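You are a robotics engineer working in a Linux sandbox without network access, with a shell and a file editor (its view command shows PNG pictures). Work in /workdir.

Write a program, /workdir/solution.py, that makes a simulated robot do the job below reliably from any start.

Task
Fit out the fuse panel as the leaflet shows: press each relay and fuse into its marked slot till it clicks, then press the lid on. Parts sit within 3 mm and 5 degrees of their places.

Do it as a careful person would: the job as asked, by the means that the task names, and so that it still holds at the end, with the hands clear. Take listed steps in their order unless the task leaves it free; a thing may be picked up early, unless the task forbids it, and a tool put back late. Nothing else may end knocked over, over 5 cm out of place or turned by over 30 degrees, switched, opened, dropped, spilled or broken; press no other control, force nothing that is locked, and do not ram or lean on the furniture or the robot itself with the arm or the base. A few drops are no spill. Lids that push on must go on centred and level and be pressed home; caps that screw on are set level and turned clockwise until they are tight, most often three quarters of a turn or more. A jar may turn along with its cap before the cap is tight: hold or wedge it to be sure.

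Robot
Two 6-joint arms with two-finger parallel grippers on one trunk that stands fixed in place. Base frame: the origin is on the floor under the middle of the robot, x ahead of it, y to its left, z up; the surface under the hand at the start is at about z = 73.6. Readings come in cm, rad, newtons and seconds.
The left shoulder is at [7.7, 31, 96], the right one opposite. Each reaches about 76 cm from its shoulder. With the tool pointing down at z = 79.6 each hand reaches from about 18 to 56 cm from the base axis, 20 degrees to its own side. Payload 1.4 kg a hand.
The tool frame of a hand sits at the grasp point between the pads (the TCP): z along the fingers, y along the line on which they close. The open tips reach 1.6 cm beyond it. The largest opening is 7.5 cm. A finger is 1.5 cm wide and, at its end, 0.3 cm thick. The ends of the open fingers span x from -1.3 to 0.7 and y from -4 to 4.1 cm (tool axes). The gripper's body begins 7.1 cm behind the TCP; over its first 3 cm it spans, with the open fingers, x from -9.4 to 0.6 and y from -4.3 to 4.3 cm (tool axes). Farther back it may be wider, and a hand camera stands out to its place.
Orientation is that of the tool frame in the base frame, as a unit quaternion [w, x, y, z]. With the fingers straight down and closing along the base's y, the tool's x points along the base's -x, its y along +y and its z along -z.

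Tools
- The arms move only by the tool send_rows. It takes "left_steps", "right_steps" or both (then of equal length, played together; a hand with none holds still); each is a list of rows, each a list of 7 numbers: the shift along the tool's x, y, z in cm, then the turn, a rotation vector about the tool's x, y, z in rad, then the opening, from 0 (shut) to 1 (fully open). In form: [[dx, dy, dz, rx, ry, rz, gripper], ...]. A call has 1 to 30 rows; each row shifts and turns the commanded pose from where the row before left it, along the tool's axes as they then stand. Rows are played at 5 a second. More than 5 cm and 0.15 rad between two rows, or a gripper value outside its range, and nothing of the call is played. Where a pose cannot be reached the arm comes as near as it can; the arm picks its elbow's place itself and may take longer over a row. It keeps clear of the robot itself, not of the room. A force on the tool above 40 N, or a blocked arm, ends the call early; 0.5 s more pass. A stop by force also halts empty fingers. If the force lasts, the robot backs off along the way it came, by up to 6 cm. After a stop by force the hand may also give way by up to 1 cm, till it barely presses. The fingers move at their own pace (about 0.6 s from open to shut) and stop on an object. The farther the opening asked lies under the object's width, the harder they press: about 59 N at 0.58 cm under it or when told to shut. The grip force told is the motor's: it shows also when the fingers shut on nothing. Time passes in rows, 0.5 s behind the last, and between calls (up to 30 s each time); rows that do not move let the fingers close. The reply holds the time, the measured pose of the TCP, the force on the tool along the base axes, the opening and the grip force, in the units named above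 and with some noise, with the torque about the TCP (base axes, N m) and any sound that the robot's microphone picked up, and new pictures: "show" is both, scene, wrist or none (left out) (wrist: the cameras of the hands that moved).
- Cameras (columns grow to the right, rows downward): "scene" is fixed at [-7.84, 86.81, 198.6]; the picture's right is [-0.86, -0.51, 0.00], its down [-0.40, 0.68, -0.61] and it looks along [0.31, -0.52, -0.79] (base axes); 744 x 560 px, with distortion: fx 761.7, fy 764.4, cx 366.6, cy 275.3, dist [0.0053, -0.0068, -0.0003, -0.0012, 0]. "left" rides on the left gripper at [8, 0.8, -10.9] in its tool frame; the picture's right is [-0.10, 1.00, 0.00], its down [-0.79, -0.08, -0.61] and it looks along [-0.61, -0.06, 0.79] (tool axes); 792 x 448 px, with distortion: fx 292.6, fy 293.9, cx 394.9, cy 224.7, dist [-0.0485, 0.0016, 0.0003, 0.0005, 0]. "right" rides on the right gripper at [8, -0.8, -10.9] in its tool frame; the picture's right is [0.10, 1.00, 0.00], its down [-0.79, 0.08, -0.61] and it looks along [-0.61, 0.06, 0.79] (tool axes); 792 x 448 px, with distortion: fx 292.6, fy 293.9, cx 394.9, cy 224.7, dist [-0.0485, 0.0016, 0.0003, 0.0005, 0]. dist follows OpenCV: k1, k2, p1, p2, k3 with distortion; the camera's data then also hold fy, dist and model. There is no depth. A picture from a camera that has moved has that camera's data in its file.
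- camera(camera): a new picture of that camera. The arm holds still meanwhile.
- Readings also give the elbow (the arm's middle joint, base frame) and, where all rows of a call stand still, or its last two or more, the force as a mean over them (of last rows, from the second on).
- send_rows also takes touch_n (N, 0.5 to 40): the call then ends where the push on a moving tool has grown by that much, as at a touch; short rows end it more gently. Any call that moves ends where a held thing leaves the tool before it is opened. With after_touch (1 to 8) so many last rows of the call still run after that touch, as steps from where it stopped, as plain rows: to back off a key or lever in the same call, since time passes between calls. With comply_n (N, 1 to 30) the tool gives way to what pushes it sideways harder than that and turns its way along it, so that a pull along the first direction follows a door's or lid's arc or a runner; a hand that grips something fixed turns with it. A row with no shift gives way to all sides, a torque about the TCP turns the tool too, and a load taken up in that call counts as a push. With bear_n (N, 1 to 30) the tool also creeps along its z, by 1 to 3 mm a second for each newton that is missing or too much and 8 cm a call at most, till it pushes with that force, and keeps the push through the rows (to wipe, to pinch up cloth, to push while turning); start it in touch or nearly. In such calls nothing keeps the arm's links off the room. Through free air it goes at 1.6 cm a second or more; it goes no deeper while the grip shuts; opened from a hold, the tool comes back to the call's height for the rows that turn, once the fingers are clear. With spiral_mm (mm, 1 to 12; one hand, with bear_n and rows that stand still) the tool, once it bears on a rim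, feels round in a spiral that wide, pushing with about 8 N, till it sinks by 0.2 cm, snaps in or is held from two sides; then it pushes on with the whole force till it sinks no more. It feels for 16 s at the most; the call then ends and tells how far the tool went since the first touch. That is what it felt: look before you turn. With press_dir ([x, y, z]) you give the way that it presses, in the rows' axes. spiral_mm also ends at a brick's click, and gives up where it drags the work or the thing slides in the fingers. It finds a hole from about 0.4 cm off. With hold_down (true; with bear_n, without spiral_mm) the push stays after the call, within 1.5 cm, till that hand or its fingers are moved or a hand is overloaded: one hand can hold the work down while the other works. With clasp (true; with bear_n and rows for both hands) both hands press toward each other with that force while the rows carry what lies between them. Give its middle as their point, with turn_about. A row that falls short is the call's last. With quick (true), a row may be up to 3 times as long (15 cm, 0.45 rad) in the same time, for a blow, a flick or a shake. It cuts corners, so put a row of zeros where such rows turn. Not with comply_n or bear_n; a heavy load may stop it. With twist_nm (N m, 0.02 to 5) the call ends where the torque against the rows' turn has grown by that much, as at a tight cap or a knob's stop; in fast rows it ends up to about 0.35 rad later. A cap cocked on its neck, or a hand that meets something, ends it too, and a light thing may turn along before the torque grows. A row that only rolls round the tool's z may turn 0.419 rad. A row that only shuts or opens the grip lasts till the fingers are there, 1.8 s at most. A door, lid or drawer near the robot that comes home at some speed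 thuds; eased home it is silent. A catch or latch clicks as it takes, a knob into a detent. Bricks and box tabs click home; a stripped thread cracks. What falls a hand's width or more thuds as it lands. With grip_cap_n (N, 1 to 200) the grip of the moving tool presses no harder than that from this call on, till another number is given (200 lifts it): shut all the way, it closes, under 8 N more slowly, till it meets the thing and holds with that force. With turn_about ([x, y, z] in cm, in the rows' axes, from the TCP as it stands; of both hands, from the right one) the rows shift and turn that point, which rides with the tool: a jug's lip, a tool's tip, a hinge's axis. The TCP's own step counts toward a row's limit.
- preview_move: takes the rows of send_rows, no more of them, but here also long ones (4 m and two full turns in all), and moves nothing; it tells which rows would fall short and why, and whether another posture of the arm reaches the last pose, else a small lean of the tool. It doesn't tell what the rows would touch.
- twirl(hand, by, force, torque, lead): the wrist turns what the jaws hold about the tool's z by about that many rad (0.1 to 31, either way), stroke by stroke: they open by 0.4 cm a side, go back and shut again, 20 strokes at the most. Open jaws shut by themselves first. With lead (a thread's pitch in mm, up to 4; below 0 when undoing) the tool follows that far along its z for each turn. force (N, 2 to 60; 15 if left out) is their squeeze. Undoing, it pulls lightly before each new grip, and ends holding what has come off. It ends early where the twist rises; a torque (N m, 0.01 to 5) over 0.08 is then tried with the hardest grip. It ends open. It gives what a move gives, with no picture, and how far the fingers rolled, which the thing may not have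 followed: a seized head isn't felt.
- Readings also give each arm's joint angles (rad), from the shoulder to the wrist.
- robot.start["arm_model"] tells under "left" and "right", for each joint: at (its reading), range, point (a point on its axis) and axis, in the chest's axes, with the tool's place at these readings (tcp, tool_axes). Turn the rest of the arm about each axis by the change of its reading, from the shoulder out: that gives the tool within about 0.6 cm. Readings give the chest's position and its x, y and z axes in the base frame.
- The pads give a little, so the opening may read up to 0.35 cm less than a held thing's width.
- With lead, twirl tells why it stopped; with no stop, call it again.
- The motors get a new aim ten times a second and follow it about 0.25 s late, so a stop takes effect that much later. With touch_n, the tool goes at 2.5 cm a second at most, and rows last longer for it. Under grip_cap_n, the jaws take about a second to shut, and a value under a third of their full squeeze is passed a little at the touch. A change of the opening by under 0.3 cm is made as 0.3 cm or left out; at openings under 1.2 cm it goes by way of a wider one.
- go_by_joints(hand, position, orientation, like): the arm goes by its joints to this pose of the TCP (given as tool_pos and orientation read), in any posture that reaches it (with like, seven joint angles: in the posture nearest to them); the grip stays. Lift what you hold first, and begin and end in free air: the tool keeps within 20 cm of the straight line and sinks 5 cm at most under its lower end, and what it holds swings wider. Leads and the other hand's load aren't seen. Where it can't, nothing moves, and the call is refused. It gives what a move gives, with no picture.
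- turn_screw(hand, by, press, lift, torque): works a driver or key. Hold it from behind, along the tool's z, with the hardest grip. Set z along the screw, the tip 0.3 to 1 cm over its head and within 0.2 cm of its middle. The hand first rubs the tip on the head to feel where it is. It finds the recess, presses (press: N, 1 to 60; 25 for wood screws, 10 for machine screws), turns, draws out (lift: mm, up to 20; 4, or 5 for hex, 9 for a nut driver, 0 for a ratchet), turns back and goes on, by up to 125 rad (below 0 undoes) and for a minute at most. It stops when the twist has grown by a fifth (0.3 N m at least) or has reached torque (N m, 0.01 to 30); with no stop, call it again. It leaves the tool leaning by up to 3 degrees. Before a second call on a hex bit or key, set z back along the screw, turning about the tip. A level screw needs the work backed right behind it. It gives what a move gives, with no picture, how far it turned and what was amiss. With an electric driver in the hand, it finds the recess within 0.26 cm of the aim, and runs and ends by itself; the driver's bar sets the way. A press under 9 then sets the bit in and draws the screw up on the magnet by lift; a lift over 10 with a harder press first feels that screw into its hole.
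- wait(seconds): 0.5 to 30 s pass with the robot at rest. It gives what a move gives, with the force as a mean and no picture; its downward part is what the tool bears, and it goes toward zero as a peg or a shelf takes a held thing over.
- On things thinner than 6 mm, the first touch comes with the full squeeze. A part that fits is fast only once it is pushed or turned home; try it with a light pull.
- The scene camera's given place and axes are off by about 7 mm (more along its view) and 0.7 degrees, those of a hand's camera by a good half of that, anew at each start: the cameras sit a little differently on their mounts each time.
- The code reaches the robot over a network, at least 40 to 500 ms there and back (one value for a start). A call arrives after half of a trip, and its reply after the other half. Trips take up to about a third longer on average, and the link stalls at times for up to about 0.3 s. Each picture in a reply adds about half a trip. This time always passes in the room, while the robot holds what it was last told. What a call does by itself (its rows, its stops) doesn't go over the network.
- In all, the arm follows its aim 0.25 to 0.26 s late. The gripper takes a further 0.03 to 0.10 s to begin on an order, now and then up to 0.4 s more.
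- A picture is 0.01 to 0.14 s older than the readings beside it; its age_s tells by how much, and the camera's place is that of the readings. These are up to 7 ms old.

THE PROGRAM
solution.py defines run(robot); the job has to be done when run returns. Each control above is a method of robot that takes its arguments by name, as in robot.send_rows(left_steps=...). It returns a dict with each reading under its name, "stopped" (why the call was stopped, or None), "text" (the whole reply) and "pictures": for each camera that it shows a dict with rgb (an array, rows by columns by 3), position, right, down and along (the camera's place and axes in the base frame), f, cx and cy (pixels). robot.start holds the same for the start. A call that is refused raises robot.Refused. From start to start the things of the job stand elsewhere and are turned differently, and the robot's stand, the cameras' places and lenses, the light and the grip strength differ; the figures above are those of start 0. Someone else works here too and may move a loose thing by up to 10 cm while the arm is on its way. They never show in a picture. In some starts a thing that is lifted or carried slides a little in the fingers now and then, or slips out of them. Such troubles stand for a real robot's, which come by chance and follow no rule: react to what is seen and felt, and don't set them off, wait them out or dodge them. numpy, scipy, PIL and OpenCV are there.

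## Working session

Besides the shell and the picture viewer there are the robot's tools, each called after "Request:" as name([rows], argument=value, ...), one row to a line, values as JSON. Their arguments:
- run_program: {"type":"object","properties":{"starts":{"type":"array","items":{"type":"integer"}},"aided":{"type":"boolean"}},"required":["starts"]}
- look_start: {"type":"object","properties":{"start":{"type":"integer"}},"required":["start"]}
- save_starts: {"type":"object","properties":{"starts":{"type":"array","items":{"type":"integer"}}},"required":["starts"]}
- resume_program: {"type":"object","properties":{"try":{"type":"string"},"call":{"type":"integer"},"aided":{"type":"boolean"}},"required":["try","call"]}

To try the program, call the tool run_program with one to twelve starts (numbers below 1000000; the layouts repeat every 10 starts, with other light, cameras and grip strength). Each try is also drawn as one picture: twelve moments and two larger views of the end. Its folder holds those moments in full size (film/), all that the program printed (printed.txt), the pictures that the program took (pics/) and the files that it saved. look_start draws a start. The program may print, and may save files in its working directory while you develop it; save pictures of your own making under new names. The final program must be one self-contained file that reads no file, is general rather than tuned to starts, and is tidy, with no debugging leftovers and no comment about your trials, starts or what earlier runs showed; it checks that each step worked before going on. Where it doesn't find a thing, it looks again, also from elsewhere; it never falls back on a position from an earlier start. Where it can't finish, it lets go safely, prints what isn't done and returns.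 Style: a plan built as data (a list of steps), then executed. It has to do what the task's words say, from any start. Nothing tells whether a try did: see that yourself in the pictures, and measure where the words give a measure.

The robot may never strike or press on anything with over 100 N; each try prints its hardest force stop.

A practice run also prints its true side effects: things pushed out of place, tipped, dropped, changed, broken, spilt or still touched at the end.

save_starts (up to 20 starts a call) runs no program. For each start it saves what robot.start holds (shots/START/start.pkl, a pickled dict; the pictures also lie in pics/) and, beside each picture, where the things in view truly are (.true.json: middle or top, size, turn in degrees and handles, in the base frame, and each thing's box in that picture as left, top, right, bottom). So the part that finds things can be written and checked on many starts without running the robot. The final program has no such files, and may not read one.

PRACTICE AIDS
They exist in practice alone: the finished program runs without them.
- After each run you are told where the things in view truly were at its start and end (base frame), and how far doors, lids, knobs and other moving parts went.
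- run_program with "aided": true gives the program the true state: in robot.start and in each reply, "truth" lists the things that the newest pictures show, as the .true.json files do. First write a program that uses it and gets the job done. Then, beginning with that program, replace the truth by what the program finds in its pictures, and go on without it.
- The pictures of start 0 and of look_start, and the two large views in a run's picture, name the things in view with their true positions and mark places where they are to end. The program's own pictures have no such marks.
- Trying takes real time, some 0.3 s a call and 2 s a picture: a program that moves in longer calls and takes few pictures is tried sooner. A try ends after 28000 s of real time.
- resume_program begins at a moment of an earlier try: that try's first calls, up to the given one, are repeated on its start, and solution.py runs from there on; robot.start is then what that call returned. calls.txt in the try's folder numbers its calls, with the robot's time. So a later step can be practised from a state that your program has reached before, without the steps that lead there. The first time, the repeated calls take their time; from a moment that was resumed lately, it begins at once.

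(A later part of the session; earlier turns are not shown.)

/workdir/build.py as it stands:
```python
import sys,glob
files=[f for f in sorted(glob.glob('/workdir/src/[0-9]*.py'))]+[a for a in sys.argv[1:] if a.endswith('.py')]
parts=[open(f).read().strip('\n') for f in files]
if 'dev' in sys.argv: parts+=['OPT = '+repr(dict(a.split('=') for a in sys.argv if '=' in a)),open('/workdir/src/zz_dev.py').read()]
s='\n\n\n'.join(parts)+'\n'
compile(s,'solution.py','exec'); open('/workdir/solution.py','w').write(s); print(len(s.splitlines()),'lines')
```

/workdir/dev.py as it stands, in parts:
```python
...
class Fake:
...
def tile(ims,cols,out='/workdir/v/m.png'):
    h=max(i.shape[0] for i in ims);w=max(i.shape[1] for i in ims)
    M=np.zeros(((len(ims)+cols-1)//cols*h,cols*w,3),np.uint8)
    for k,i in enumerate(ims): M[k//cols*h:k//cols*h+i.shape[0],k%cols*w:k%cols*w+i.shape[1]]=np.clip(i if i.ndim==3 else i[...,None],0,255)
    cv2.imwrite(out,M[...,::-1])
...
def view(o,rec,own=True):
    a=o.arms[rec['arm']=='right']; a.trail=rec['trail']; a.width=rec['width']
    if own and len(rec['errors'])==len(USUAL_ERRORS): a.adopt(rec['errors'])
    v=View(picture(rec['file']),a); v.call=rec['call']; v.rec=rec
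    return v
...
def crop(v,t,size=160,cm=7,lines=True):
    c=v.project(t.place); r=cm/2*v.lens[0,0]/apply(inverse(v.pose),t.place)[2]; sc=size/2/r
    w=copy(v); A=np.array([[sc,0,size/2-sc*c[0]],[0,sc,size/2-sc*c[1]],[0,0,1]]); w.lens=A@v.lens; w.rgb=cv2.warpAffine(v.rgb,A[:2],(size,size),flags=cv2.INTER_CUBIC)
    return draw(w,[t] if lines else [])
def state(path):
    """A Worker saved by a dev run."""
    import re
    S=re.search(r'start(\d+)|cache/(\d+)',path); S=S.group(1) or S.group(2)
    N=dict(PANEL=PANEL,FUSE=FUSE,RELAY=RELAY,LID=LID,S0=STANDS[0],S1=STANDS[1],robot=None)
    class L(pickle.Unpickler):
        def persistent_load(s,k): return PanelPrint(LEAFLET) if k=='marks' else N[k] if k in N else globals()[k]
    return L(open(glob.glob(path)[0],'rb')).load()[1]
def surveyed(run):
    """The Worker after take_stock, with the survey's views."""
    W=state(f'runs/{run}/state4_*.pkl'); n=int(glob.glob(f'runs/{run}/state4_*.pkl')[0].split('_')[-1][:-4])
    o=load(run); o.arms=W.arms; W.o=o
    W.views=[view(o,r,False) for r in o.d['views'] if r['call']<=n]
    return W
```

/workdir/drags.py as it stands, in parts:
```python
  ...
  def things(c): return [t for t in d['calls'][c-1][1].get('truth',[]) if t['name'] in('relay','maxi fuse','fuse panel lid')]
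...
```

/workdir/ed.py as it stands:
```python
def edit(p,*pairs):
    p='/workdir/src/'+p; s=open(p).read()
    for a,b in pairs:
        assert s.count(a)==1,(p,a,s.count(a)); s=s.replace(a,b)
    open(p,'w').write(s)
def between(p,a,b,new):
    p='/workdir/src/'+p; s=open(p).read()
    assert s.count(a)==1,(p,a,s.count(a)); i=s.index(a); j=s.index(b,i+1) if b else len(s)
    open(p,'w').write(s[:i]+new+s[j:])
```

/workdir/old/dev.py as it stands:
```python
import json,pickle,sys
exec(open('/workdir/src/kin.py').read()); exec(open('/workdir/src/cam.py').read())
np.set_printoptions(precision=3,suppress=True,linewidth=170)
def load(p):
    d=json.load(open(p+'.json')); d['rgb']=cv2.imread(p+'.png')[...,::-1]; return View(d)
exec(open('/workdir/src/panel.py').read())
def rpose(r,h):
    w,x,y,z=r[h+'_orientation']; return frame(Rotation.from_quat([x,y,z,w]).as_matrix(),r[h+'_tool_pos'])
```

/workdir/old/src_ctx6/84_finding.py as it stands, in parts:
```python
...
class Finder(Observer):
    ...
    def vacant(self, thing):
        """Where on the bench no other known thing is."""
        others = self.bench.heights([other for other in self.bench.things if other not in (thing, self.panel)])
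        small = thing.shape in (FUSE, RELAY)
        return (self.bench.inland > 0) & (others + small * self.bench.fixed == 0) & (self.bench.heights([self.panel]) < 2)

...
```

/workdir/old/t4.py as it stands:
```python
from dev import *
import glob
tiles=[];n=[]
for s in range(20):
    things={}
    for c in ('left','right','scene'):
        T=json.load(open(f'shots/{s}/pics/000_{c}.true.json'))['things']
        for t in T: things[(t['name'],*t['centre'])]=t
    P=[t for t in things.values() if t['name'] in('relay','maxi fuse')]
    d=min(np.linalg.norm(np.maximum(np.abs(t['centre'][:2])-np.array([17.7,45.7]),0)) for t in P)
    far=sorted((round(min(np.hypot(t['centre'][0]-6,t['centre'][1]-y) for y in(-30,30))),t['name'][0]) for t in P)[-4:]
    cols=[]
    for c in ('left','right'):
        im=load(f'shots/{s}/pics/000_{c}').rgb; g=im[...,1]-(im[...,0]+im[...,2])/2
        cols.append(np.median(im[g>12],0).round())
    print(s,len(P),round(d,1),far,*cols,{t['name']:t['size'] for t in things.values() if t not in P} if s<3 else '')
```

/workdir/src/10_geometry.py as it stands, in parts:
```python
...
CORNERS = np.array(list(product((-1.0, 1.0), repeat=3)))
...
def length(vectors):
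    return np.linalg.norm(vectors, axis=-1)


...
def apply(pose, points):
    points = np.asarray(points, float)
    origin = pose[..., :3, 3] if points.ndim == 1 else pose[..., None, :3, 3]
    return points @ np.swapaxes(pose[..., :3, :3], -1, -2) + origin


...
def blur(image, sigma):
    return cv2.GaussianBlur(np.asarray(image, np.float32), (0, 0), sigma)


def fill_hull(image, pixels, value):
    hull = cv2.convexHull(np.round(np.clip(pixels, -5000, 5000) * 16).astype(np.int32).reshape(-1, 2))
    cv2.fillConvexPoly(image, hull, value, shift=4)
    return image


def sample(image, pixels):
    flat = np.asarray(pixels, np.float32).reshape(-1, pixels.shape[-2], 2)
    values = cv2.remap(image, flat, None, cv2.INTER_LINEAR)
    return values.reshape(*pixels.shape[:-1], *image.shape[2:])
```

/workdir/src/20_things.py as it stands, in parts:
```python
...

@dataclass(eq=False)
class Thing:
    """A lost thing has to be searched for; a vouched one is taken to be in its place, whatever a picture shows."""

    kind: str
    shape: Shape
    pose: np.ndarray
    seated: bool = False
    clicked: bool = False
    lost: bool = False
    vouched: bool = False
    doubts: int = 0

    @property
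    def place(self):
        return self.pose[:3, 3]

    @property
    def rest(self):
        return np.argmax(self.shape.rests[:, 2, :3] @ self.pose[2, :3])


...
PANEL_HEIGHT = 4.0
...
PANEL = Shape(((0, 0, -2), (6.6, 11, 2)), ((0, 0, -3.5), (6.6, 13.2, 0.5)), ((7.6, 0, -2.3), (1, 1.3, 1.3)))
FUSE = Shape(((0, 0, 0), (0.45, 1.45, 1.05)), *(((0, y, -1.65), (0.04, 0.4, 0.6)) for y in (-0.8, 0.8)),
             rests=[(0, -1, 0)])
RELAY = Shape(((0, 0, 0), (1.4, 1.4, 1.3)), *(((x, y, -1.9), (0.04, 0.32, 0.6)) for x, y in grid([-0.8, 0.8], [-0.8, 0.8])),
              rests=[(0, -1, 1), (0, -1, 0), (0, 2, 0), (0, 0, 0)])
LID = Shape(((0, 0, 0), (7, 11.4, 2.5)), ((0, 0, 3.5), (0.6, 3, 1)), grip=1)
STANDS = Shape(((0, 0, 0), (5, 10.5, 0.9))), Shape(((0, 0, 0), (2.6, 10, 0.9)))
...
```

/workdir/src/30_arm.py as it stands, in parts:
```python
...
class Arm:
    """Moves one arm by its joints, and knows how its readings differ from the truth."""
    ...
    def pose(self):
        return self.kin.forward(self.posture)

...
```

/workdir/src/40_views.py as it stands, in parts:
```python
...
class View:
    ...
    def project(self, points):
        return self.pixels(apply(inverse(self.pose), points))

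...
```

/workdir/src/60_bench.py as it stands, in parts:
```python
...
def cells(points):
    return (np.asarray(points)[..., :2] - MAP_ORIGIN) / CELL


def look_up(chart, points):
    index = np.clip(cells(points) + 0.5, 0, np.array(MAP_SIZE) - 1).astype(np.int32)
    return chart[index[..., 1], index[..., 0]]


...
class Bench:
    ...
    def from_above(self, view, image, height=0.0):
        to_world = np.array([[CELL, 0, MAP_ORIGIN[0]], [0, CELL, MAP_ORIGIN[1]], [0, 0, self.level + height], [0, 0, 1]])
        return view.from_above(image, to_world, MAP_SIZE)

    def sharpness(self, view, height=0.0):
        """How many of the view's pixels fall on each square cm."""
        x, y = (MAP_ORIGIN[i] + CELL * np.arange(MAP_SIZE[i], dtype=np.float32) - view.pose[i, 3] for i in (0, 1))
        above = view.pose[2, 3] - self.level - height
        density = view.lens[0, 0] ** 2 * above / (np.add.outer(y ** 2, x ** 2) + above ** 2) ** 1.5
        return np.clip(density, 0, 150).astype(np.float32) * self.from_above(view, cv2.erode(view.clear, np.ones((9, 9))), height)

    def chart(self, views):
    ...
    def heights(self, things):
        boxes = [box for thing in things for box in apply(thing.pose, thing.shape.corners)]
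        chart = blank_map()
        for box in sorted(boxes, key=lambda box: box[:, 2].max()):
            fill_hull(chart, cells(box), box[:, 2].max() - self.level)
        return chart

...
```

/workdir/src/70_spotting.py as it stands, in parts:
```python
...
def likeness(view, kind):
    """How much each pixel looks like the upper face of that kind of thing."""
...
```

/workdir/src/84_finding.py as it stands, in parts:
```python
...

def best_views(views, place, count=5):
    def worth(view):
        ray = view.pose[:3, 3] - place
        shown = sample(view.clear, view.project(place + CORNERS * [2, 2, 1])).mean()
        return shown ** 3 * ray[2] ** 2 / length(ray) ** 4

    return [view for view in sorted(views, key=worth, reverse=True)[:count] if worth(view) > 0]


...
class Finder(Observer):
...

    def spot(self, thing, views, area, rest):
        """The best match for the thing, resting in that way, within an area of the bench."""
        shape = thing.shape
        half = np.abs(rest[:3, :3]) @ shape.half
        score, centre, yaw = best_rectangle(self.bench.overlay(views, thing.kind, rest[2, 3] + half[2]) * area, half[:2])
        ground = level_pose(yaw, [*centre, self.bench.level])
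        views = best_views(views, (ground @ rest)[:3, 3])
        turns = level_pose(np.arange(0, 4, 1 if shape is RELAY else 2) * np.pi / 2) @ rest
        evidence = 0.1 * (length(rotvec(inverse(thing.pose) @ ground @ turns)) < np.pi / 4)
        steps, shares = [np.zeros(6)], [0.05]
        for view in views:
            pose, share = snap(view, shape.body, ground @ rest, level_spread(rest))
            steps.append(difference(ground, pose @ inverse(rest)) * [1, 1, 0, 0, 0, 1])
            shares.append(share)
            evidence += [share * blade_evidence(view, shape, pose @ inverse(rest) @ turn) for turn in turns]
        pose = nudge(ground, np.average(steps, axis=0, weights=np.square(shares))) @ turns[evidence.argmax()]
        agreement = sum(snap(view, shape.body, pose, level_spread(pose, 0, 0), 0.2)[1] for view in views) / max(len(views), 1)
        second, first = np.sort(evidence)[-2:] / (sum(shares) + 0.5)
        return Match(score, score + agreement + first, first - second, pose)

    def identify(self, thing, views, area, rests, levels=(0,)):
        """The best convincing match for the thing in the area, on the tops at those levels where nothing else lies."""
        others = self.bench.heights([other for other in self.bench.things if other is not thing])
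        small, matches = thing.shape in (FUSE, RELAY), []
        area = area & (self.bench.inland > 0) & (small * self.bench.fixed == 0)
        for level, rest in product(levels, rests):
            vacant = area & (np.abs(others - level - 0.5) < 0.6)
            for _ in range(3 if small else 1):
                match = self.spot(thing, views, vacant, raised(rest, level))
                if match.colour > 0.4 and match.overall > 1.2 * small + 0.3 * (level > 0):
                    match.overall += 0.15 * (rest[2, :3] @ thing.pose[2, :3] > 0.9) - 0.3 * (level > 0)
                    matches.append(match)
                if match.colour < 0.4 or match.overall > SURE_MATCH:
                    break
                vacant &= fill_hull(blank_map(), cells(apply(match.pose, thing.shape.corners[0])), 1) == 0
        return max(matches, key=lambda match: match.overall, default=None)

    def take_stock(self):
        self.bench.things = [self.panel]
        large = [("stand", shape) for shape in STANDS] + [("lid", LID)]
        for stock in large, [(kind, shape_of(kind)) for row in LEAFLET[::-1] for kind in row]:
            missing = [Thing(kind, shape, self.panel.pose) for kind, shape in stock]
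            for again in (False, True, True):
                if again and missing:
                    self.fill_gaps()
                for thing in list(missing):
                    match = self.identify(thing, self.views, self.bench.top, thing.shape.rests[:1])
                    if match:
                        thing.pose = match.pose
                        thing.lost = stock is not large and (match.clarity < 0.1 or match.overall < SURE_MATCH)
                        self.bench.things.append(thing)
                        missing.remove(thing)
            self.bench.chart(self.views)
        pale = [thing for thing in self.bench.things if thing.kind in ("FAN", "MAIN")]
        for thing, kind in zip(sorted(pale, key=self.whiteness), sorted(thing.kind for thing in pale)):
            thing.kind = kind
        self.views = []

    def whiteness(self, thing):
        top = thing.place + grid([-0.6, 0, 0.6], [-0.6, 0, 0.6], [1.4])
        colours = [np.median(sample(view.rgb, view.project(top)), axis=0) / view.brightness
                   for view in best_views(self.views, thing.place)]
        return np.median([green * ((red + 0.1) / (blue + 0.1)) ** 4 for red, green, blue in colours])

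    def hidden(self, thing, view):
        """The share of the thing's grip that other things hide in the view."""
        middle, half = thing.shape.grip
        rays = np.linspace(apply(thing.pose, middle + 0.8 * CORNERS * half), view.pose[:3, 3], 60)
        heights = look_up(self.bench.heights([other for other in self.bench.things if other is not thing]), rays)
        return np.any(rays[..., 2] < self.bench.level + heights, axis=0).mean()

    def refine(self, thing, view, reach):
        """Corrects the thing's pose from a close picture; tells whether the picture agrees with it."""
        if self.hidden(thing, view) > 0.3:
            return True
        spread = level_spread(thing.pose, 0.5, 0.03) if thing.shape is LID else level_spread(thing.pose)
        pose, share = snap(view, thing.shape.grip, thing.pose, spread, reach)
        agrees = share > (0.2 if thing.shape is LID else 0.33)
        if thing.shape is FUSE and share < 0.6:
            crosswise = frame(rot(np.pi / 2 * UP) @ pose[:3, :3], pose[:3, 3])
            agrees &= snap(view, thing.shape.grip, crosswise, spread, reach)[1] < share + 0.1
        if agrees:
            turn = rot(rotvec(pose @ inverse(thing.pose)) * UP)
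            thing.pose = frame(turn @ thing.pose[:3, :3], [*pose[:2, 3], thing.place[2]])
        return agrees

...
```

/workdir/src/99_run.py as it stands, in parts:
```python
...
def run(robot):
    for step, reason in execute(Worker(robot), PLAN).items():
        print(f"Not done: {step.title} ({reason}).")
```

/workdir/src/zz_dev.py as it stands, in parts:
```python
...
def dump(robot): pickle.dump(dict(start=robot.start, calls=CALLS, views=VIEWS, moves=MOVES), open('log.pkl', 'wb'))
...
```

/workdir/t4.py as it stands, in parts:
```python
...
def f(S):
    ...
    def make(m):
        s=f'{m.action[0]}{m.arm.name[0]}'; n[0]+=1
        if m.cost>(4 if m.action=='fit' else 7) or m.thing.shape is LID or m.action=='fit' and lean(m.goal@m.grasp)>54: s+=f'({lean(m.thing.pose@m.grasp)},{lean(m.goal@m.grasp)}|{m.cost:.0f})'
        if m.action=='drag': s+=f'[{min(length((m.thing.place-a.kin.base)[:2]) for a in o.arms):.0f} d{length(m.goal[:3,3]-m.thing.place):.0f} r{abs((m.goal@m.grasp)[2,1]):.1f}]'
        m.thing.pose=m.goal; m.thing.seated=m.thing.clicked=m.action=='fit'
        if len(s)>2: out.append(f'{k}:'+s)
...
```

View /workdir/v/m.png

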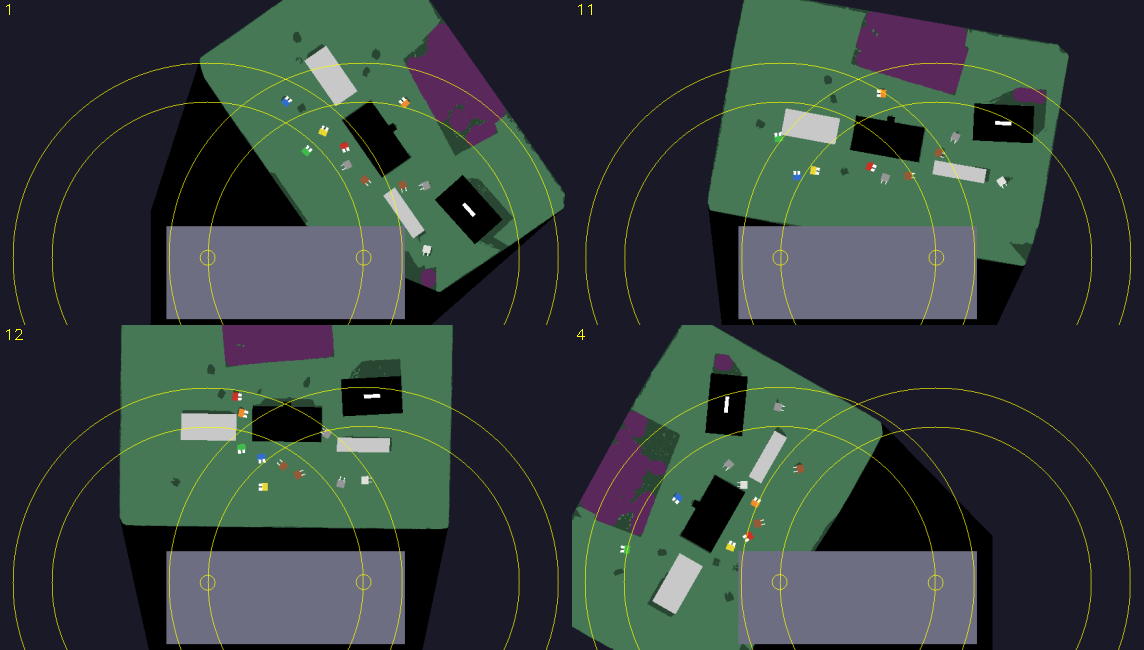

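```bash
cd /workdir && cat > /tmp/e.py <<'EOF'
from ed import *
edit('84_finding.py',('''        others = self.bench.heights([other for other in self.bench.things if other is not thing])
        small, matches''','''        others = self.bench.heights([other for other in self.bench.things if other not in (thing, self.panel)])
        others = np.maximum(others, PANEL_HEIGHT * (self.bench.heights([self.panel]) > PANEL_HEIGHT / 2))
        small, matches'''),('(np.abs(others - level - 0.5) < 0.6)','(np.abs(others - level) < 0.1)'))
EOF
python3 - < /tmp/e.py; cat >> dev.py <<'EOF'
def save(W,path):
    N=dict(PANEL=PANEL,FUSE=FUSE,RELAY=RELAY,LID=LID,S0=STANDS[0],S1=STANDS[1],robot=W.robot)
    class Sv(pickle.Pickler):
        def persistent_id(s,o):
            if o is ROBOT: return 'robot'
            if isinstance(o,PanelPrint): return 'marks'
            if isinstance(o,Shape): return next((k for k,v in N.items() if v is o),None)
            if isinstance(o,type) and o.__module__==Arm.__module__: return o.__name__
    Sv(open(path,'wb')).dump((4,W))
ROBOT=Fake(None)
EOF
sed -i 's/S1=STANDS\[1\],robot=None/S1=STANDS[1],robot=ROBOT/' dev.py
cat > restock.py <<'EOF'
"""restock.py RUN_startS ...: redoes take_stock offline and writes cache/S.pkl"""
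from dev import *
from multiprocessing import Pool
cv2.setNumThreads(1)
def f(run):
    W=surveyed(run); del W.o; t=time.time(); W.fill_gaps=lambda:print(run,'gap'); W.take_stock(); save(W,f"cache/{run.split('start')[1]}.pkl"); print(run,len(W.bench.things),round(time.time()-t),end='; ',flush=True)
with Pool(2) as p: p.map(f,sys.argv[1:],1)
EOF
for r in 020; do python3 restock.py $(ls runs | grep ^020) 019_start43 019_start6 019_start57 019_start18 019_start19; done; echo; python3 stock.py 020 | sed 's/np.float64//g; s/array//g' | cut -c1-150;  python3 t4.py
```

```text
019_start6 gap
019_start6 gap

0 19 med 0.07 [] [] MAIN [(-19.0, -0.0)]
1 19 med 0.09 ['MAIN'] [] MAIN [(-8.0, -46.0)]
11 19 med 0.08 [] [] MAIN [(-8.0, -46.0)]
12 19 med 0.08 [] [('FAN', ([ 63., -16.]), (1.4), 148, '')] MAIN [(-21.0, -30.0)]
14 19 med 0.08 [] [('MAIN', ([49.,  7.]), (1.0), 102, '')] MAIN [(-5.0, -16.0)]
15 19 med 0.09 ['FAN'] [('FAN', ([ 53., -41.]), (0.2), 180, 'lost'), ('PUMP', ([49., -5.]), (1.3), -152, '')] MAIN [(-24.0, -14.0)]
2 19 med 0.09 [] [('FAN', ([ 48., -16.]), (1.3), 151, '')] MAIN [(-21.0, -30.0)]
20 19 med 0.09 [] [] MAIN [(-19.0, -0.0)]
3 19 med 0.09 ['MAIN'] [] MAIN [(-22.0, -32.0)]
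4 19 med 0.07 ['30 A', '30 A'] [('MAIN', ([43., 44.]), (1.1), 103, '')] MAIN [(-5.0, -16.0)]
45 19 med 0.09 ['FAN'] [('FAN', ([ 52., -70.]), (0.3), 178, 'lost'), ('PUMP', ([ 48., -35.]), (1.4), -152, '')] MAIN [(-24.0, -14.0)]
5 19 med 0.06 ['FAN'] [('FAN', ([ 48., -56.]), (0.2), 179, 'lost'), ('PUMP', ([ 43., -20.]), (1.4), -152, '')] MAIN [(-24.0, -14.0)]
0 12s 19 [] 28 moves 8:fr(-29,61|2) 9:fr(-29,61|2) 14:fl(-29,61|2) 20:fr(61,61|1)
20 19s 19 [] 36 moves 20:dr(20,20|5)[72 d14 r0.7] 20:fr(53,53|1)
1 11s 19 ['MAIN'] 28 moves 4:dr[61 d14 r0.0] 4:dr(37,37|8)[61 d10 r0.0] 7:fr(-29,61|2) 8:fr(-29,61|1) 20:fr(34,34|1)
11 13s 19 [] 23 moves 7:fr(-29,61|2) 8:fr(-29,61|1) 11:FAIL 13:FAIL 19:fl(-29,61|1) 20:fr(48,48|1)
2 13s 19 [] 31 moves 4:dl[57 d10 r0.0] 4:dl(37,37|8)[57 d4 r0.0] 7:fr(-29,61|1) 20:fr(48,48|1)
12 24s 19 [] 25 moves 5:fl(-29,61|2) 6:cr(42,42|9) 6:fl(-29,61|2) 7:FAIL 8:fr(-29,61|2) 10:fl(-33,57|1) 11:FAIL 12:FAIL 13:FAIL 14:fr(-29,61|1) 15:fl(-33,57|1) 16:fl(-29,61|1) 17:fr(-29,61|1) 18:FAIL 20:fr(61,61|2)
3 20s 19 ['MAIN'] 31 moves 4:dr(3,3|7)[17 d14 r0.0] 4:dl[44 d14 r0.0] 4:dl[44 d7 r0.0] 12:fl(-33,57|1) 19:fl(-29,61|1) 20:fr(34,34|1)
14 20s 19 [] 37 moves 4:dl[58 d14 r0.0] 4:dl(32,32|8)[58 d10 r0.0] 4:dl(37,37|7)[52 d4 r0.0] 4:dl(37,37|8)[59 d10 r0.0] 20:dr(20,20|6)[73 d10 r0.7] 20:cr(61,61|3) 20:fl(34,34|1)
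15 25s 19 ['FAN'] 36 moves 4:dr(20,20|16)[68 d14 r0.7] 4:dr(20,20|16)[68 d14 r0.7] 4:dr(20,20|8)[66 d14 r0.7] 18:fl(-29,61|1) 19:fl(-29,61|2) 20:fr(61,61|1)
4 32s 19 ['30 A', '30 A'] 33 moves 4:dl[23 d7 r0.0] 4:dl(-20,-20|7)[23 d10 r0.0] 4:dl(25,25|9)[67 d14 r0.7] 10:dl(37,37|13)[51 d7 r0.0] 10:dl(37,37|15)[52 d3 r0.0] 10:FAIL 13:fl(-33,57|3) 15:dl(-20,-20|15)[24 d10 r0.0] 15:dl(-26,-26|15)[26 d2 r0.0] 15:FAIL 16:dl(37,37|13)[60 d10 r0.0] 16:dl(37,37|15)[60 d14 r0.0] 16:FAIL 20:fl(61,61|5)
5 14s 19 ['FAN'] 29 moves 5:fl(-33,57|2) 14:fl(-29,61|2) 18:fl(-29,61|2) 19:fl(-29,61|2) 20:fr(42,42|1)
45 23s 19 ['FAN'] 30 moves 11:FAIL 13:FAIL 19:fr(-29,61|2) 20:fr(42,42|1)multiprocessing.pool.RemoteTraceback: 
"""
Traceback (most recent call last):
  File "/workdir/restock.py", line 6, in f
    W=surveyed(run); del W.o; t=time.time(); W.fill_gaps=lambda:print(run,'gap'); W.take_stock(); save(W,f"cache/{run.split('start')[1]}.pkl"); print(run,len(W.bench.things),round(time.time()-t),end='; ',flush=True)
  File "/workdir/dev.py", line 81, in surveyed
    W=state(f'runs/{run}/state4_*.pkl'); n=int(glob.glob(f'runs/{run}/state4_*.pkl')[0].split('_')[-1][:-4])
  File "/workdir/dev.py", line 78, in state
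    return L(open(glob.glob(path)[0],'rb')).load()[1]
                  ~~~~~~~~~~~~~~~^^^
IndexError: list index out of range
"""

The above exception was the direct cause of the following exception:

Traceback (most recent call last):
  File "/workdir/restock.py", line 7, in <module>
    with Pool(2) as p: p.map(f,sys.argv[1:],1)
                       ~~~~~^^^^^^^^^^^^^^^^^^
IndexError: list index out of range
multiprocessing.pool.RemoteTraceback: 
"""
Traceback (most recent call last):
  File "/workdir/t4.py", line 7, in f
    o=state(f'cache/{S}.pkl'); t0=time.time(); out=[]; n=[0]
  File "/workdir/dev.py", line 78, in state
    return L(open(glob.glob(path)[0],'rb')).load()[1]
           ~~~~~~~~~~~~~~~~~~~~~~~~~~~~~~~~~~~~~^^
EOFError: Ran out of input
"""

The above exception was the direct cause of the following exception:

Traceback (most recent call last):
  File "/workdir/t4.py", line 21, in <module>
    with Pool(2) as p: p.map(f,sys.argv[1:] or sorted((f[6:-4] for f in glob.glob('cache/*.pkl')),key=lambda s:(s[-1],s)),1)
                       ~~~~~^^^^^^^^^^^^^^^^^^^^^^^^^^^^^^^^^^^^^^^^^^^^^^^^^^^^^^^^^^^^^^^^^^^^^^^^^^^^^^^^^^^^^^^^^^^^^^^^
EOFError: Ran out of input
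```

```bash
cd /workdir && find cache -size 0 -delete; for r in $(ls runs | grep ^020); do S=${r#*start}; cp cache/$S.pkl runs/$r/state4_99.pkl; done; sed -i "s/W.take_stock(); save/W.take_stock(); del W.fill_gaps; save/" restock.py; python3 restock.py $(ls runs | grep ^020) 019_start43 019_start6 019_start57 019_start18 019_start19 2>&1 | tail -5 | cut -c1-600; echo;  python3 stock.py 020 2>&1 | sed 's/np.float64//g; s/array//g; s/MAIN \[.*//' | cut -c1-190; python3 stock.py 019 2>&1 | sed 's/np.float64//g; s/array//g; s/MAIN \[.*//' | cut -c1-190 | egrep "^(43|6|57|18|19) "
```

```text
020_start0 19 14; 020_start1 19 16; 020_start11 19 15; 020_start12 19 16; 020_start14 19 15; 020_start15 19 17; 020_start2 19 14; 020_start20 19 15; 020_start3 19 15; 020_start4 19 16; 020_start45 19 17; 020_start5 19 17; 019_start43 19 15; 019_start6 gap
019_start6 gap
019_start6 18 17; 019_start57 19 16; 019_start18 19 16; 019_start19 19 15; 

0 19 med 0.09 [] [] 
1 19 med 0.12 ['MAIN'] [] 
11 19 med 0.09 [] [] 
12 19 med 0.08 ['30 A', '50 A'] [('FAN', ([ 63., -16.]), (1.4), 148, '')] 
14 19 med 0.08 ['30 A'] [('MAIN', ([49.,  7.]), (1.0), 102, '')] 
15 19 med 0.07 ['30 A', '20 A', '50 A', 'FAN'] [('FAN', ([ 53., -41.]), (0.1), 180, 'lost'), ('PUMP', ([49., -5.]), (1.3), -152, '')] 
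2 19 med 0.07 [] [('FAN', ([ 48., -16.]), (1.4), 151, '')] 
20 19 med 0.09 [] [] 
3 19 med 0.10 ['MAIN'] [] 
4 19 med 0.10 ['30 A', '30 A'] [('MAIN', ([43., 44.]), (1.1), 103, '')] 
45 19 med 0.09 ['FAN'] [('FAN', ([ 52., -70.]), (0.3), 178, 'lost'), ('PUMP', ([ 48., -35.]), (1.4), -152, '')] 
5 19 med 0.08 ['30 A', 'FAN'] [('FAN', ([ 48., -56.]), (0.2), 179, 'lost'), ('PUMP', ([ 43., -20.]), (1.3), -152, '')] 
18 19 med 0.09 ['MAIN'] [('MAIN', ([ 52., -55.]), (0.1), -175, 'lost')] 
19 19 med 0.07 ['MAIN', 'PUMP'] [('PUMP', ([66., 20.]), (0.0), 179, 'lost')] 
43 19 med 0.09 ['60 A'] [] 
57 19 med 0.06 ['50 A'] [] 
6 18 med 0.09 [] [] 
```

```bash
cd /workdir && grep spot runs/019_start6/log.txt | head -22 | cut -c1-80 | awk '{printf "%s; ", $0}' | sed 's/  */ /g'; echo; python3 - <<'EOF'
from dev import *
print([t.kind for t in state('cache/6.pkl').bench.things])
EOF
sed -i "s/ or m.action=='fit' and lean(m.goal@m.grasp)>54//" t4.py; python3 t4.py 2>&1 | tail -20
```

```text
[37 144s] spot stand [0.88 1.73 0.02] [51.89 9.99 74.37] 0; [37 144s] spot stand [0.76 1.52 0.02] [ 38.77 -49.32 74.37] 0; [37 144s] spot lid [0.58 1.07 0. ] [ 60.72 -50.09 75.97] 0; [37 144s] spot 60 A [0.87 2.36 0.54] [ 35.3 -12.02 73.92] 0; [37 144s] spot 40 A [0.9 2.44 0.51] [36.22 -3.76 73.92] 0; [37 144s] spot 50 A [0.89 2.33 0.51] [43.88 24.57 73.92] 0; [37 144s] spot 40 A [0.83 2.31 0.48] [ 66.2 -12.59 73.92] 0; [37 144s] spot 60 A [0.81 1.88 0.39] [70.74 2.79 73.92] 0; [37 144s] spot 20 A [0.91 2.47 0.52] [46.61 -1.73 73.92] 0; [37 144s] spot 30 A [0.86 2.09 0.3 ] [61.96 4.54 73.92] 0; [37 144s] spot 30 A [0.46 1.14 0.17] [ 59.43 -27.61 73.92] 0; [37 144s] spot 50 A [0.85 2.2 0.43] [55.45 29.61 73.92] 0; [37 144s] spot 20 A [0.86 2.11 0.36] [60.33 -1.71 73.92] 0; [37 144s] spot FAN [0.87 2.02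 0.31] [ 28.72 -44.83 74.87] 0; [37 144s] spot FAN [0.84 1.86 0.37] [ 28.41 -55.81 74.87] 0; [37 144s] spot MAIN [0.77 2.02 0.33] [ 32.47 -33.68 74.87] 0; [37 144s] spot PUMP [0.81 1.85 0.2 ] [ 38.48 -65.53 74.87] 0; [37 144s] spot PUMP [0.79 1.82 0.11] [ 28.27 -63.44 74.87] 0; [51 219s] spot 20 A [0.89 2.3 0.51] [46.49 -1.79 73.92] 0; [95 347s] spot 40 A [0.89 2.42 0.55] [ 56.42 -37.08 73.92] 0; [290 877s] spot 40 A [0.9 2.44 0.52] [36.18 -3.85 73.92] 0; [485 1399s] spot 30 A [0.86 2.01 0.49] [ 31.69 -18.89 73.92] 0; 
['panel', 'stand', 'stand', 'lid', '20 A', '30 A', '50 A', '20 A', '60 A', '40 A', '50 A', '40 A', '60 A', 'FAN', 'FAN', 'MAIN', 'PUMP', 'PUMP']
0 12s 19 [] 27 moves 18:fl(-29,61|4) 20:fr(61,61|1)
20 22s 19 [] 37 moves 4:dl(17,17|9)[65 d14 r0.6] 4:dr(17,17|8)[66 d10 r0.6] 20:dr(20,20|5)[72 d14 r0.7] 20:fr(53,53|1)
1 13s 19 ['MAIN'] 22 moves 4:dr[61 d14 r0.0] 4:dr(25,25|16)[70 d14 r0.7] 4:dr(37,37|8)[62 d14 r0.0] 13:FAIL 17:FAIL 18:FAIL 20:fr(34,34|1)
11 16s 19 [] 31 moves 4:dl(17,17|16)[64 d7 r0.6] 4:dl(37,37|7)[61 d10 r0.0] 4:dr(20,20|15)[66 d14 r0.7] 4:dr(32,32|7)[57 d14 r0.0] 4:dl(25,25|7)[70 d14 r0.7] 20:fr(48,48|1)
2 17s 19 [] 32 moves 4:dl(37,37|7)[57 d14 r0.0] 4:dl(37,37|7)[57 d14 r0.0] 4:dl(37,37|9)[61 d14 r0.0] 4:dr(17,17|10)[65 d14 r0.6] 20:fr(48,48|1)
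12 30s 19 ['30 A', '50 A'] 36 moves 4:dl(20,20|17)[66 d10 r0.7] 4:dl(37,37|11)[57 d1 r0.0] 4:dl(29,29|17)[72 d4 r0.8] 4:dl(20,20|17)[69 d14 r0.7] 4:dl(25,25|17)[68 d14 r0.7] 4:dl(25,25|9)[68 d14 r0.7] 4:dl(29,29|16)[72 d14 r0.8] 4:dl(25,25|17)[69 d10 r0.7] 4:dl(25,25|9)[68 d14 r0.7] 6:cr(42,42|9) 7:FAIL 14:FAIL 17:FAIL 18:FAIL 20:fr(61,61|2)
3 22s 19 ['MAIN'] 34 moves 4:dr(3,3|7)[17 d14 r0.0] 4:dl[44 d7 r0.0] 4:dl[53 d10 r0.0] 4:dl(37,37|8)[61 d10 r0.0] 4:dl(17,17|7)[66 d14 r0.6] 20:fr(34,34|1)
43 22s 19 ['60 A'] 36 moves 4:dl[47 d7 r0.0] 4:dl[59 d14 r0.0] 4:dr(37,37|8)[61 d7 r0.0] 4:dl(17,17|16)[65 d10 r0.6] 4:dl(37,37|9)[61 d4 r0.0] 4:dr(20,20|10)[68 d14 r0.7] 4:dl(25,25|8)[70 d14 r0.7] 4:dl(25,25|8)[71 d14 r0.7] 8:fr(48,-42|5) 20:fr(48,48|1)
14 18s 19 ['30 A'] 34 moves 4:dl(32,32|7)[58 d14 r0.0] 4:dl(37,37|8)[59 d10 r0.0] 20:dr(20,20|6)[73 d10 r0.7] 20:cr(61,61|3) 20:fl(34,34|1)
4 27s 19 ['30 A', '30 A'] 30 moves 4:dl[20 d10 r0.0] 4:dl(-3,-3|7)[23 d10 r0.0] 4:dl(20,20|9)[67 d14 r0.7] 10:FAIL 15:dl(-32,-32|15)[26 d2 r0.0] 15:FAIL 16:dl(37,37|15)[61 d14 r0.0] 16:dl(37,37|14)[60 d14 r0.0] 16:FAIL 20:fl(61,61|5)
15 27s 19 ['30 A', '20 A', '50 A', 'FAN'] 39 moves 4:dl(37,37|9)[62 d4 r0.0] 4:dl(37,37|10)[63 d7 r0.0] 4:dr(20,20|16)[68 d14 r0.7] 4:dr(20,20|16)[68 d14 r0.7] 4:dr(20,20|8)[66 d14 r0.7] 4:dl(25,25|8)[69 d14 r0.7] 20:fr(61,61|1)
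45 24s 19 ['FAN'] 39 moves 4:dl(37,37|7)[60 d14 r0.0] 4:dr(37,37|11)[63 d14 r0.0] 4:dl(25,25|15)[66 d14 r0.7] 4:dl(17,17|10)[64 d4 r0.6] 4:dl(25,25|8)[70 d10 r0.7] 20:fr(42,42|1)
5 14s 19 ['30 A', 'FAN'] 30 moves 4:dl(37,37|10)[62 d5 r0.0] 20:fr(42,42|1)
6 16s 18 [] 29 moves 4:dl(32,32|7)[49 d4 r0.0] 4:dr(37,37|9)[63 d14 r0.0] 4:dl(25,25|9)[70 d14 r0.7] 17:FAIL 20:fr(48,48|1)
57 23s 19 ['50 A'] 27 moves 4:dl(20,20|8)[66 d14 r0.7] 4:dl(25,25|8)[69 d14 r0.7] 6:FAIL 7:FAIL 8:FAIL 9:cr(47,47|9) 18:FAIL 20:dr(25,25|10)[74 d10 r0.7] 20:fr(61,61|3)
18 17s 19 ['MAIN'] 34 moves 4:dl[49 d14 r0.0] 4:dl(20,20|9)[66 d10 r0.7] 4:dl(25,25|15)[68 d14 r0.7] 4:dl(20,20|16)[66 d14 r0.7] 4:dl(20,20|8)[66 d14 r0.7] 20:fr(42,42|1)
19 16s 19 ['MAIN', 'PUMP'] 32 moves 4:dl(37,37|8)[57 d10 r0.0] 4:dl(20,20|10)[66 d10 r0.7] 20:dr(17,17|6)[74 d14 r0.6] 20:fr(61,61|1)
```

```bash
cd /workdir && cat > /tmp/a.py <<'EOF'
from dev import *
W=surveyed('019_start6')
print([t['centre'][:2] for t in W.o.d['start']['truth'] if t['name']=='maxi fuse'])
t=[t for t in W.bench.things if t.kind=='30 A'][1]
print(t.place)
vs=best_views(W.views,t.place,6)
ims=[crop(v,t,190,9) for v in vs]
for v in vs:
    w=copy(v); w.rgb=(np.dstack([likeness(v,'30 A')]*3)*255).astype(np.uint8); ims.append(crop(w,t,190,9,False))
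    c=sample(blur(v.rgb,.7),v.project(t.place[None]+[0,0,.45])); print(cv2.cvtColor(c[None],cv2.COLOR_RGB2HSV)[0,0],v.brightness,length(v.pose[:3,3]-t.place))
tile(ims,6)
EOF
python3 - < /tmp/a.py
```

```text
[[36.2, -11.8], [36.9, -3.6], [56.8, 29.6], [66.7, -12.7], [71.3, 1.7], [60.7, -2.3], [59.5, -28.4], [62.5, 3.9], [45.6, 23.8], [47.0, -2.1]]
[ 59.43 -27.61  73.92]
[124.3    0.67 142.91] 115.0 27.79955230522128
[123.05   0.59 169.29] 90.0 38.345006660329084
[123.51   0.66 147.18] 93.0 25.793963836956852
[26.2   0.15 52.9 ] 105.0 28.56053582688927
[125.25   0.64 152.85] 86.0 46.29069047042051
[124.65   0.65 183.34] 103.0 41.70812535754363
```

View /workdir/v/m.png

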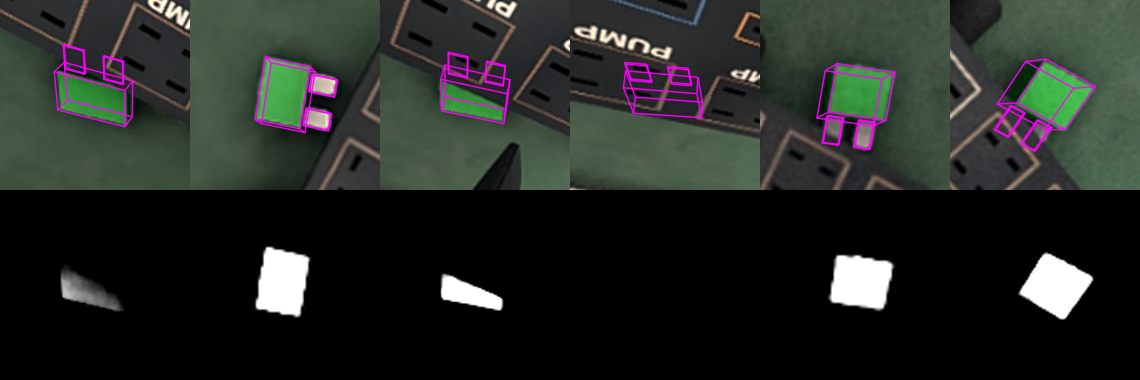

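```bash
cd /workdir && cat > /tmp/e.py <<'EOF'
from ed import *
edit('60_bench.py',('''        """How many of the view's pixels fall on each square cm."""
''','''        """How many of the view's pixels fall on each square cm at that height; none do behind large things."""
'''),('''        return np.clip(density, 0, 150).astype(np.float32) * self.from_above(view, cv2.erode(view.clear, np.ones((9, 9))), height)
''','''        density, eye = np.clip(density, 0, 150).astype(np.float32), view.pose[:3, 3]
        for thing in self.things:
            rays = apply(thing.pose, thing.shape.corners[0, 1::2]) - eye
            if not thing.small and 1 < -rays[0, 2] < above:
                fill_hull(density, cells(eye + [rays, rays * above / -rays[0, 2]]), 0)
        return density * self.from_above(view, cv2.erode(view.clear, np.ones((9, 9))), height)
'''))
edit('20_things.py',('''    @property
    def rest(self):''','''    @property
    def small(self):
        return self.shape in (FUSE, RELAY)

    @property
    def rest(self):'''))
between('84_finding.py','def best_views(','@dataclass','')
edit('84_finding.py',('''    def spot(self''','''    def hidden(self, thing, view, pose=None):
        """The share of the thing's grip that other things hide in the view."""
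        middle, half = thing.shape.grip
        corners = apply(thing.pose if pose is None else pose, middle + 0.8 * CORNERS * half)
        rays = np.linspace(corners, view.pose[:3, 3], 60)
        heights = look_up(self.bench.heights([other for other in self.bench.things if other is not thing]), rays)
        return np.any(rays[..., 2] < self.bench.level + heights, axis=0).mean()

    def best_views(self, views, thing, pose):
        def worth(view):
            ray = (view.pose - pose)[:3, 3]
            shown = sample(view.clear, view.project(pose[:3, 3] + CORNERS * [2, 2, 1])).mean()
            return shown and (shown * (1 - 0.9 * self.hidden(thing, view, pose))) ** 3 * ray[2] ** 2 / length(ray) ** 4

        return [view for view in sorted(views, key=worth, reverse=True)[:5] if worth(view) > 0]

    def spot(self'''),
('best_views(views, (ground @ rest)[:3, 3])','self.best_views(views, thing, ground @ rest)'),
('for view in best_views(self.views, thing.place)]','for view in self.best_views(self.views, thing, thing.pose)]'),
('small, matches = thing.shape in (FUSE, RELAY), []','small, matches = thing.small, []'),
('stock is not large and','thing.small and'))
s=open('src/84_finding.py').read(); i=s.index('    def hidden(self, thing, view):'); j=s.index('    def refine'); open('src/84_finding.py','w').write(s[:i]+s[j:])
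EOF
python3 - < /tmp/e.py; python3 restock.py 019_start6 020_start2 020_start5 020_start14 2>&1 | tail -3;  python3 stock.py 019 2>&1 | sed 's/np.float64//g; s/array//g; s/MAIN \[.*//' | cut -c1-190 | egrep "^(6|2|5|14) "; python3 build.py dev setbacks=16 cap=2300
```

```text
020_start2 19 13; 019_start6 19 15; 020_start5 19 17; 020_start14 19 16; 14 19 med 0.08 ['30 A'] [('MAIN', ([49.,  7.]), (1.0), 102, '')] 
2 19 med 0.07 [] [('FAN', ([ 48., -16.]), (1.4), 151, '')] 
5 19 med 0.07 ['FAN'] [('FAN', ([ 48., -56.]), (0.2), 179, 'lost'), ('PUMP', ([ 43., -20.]), (1.3), -152, '')] 
6 19 med 0.09 [] [] 
2090 lines
```

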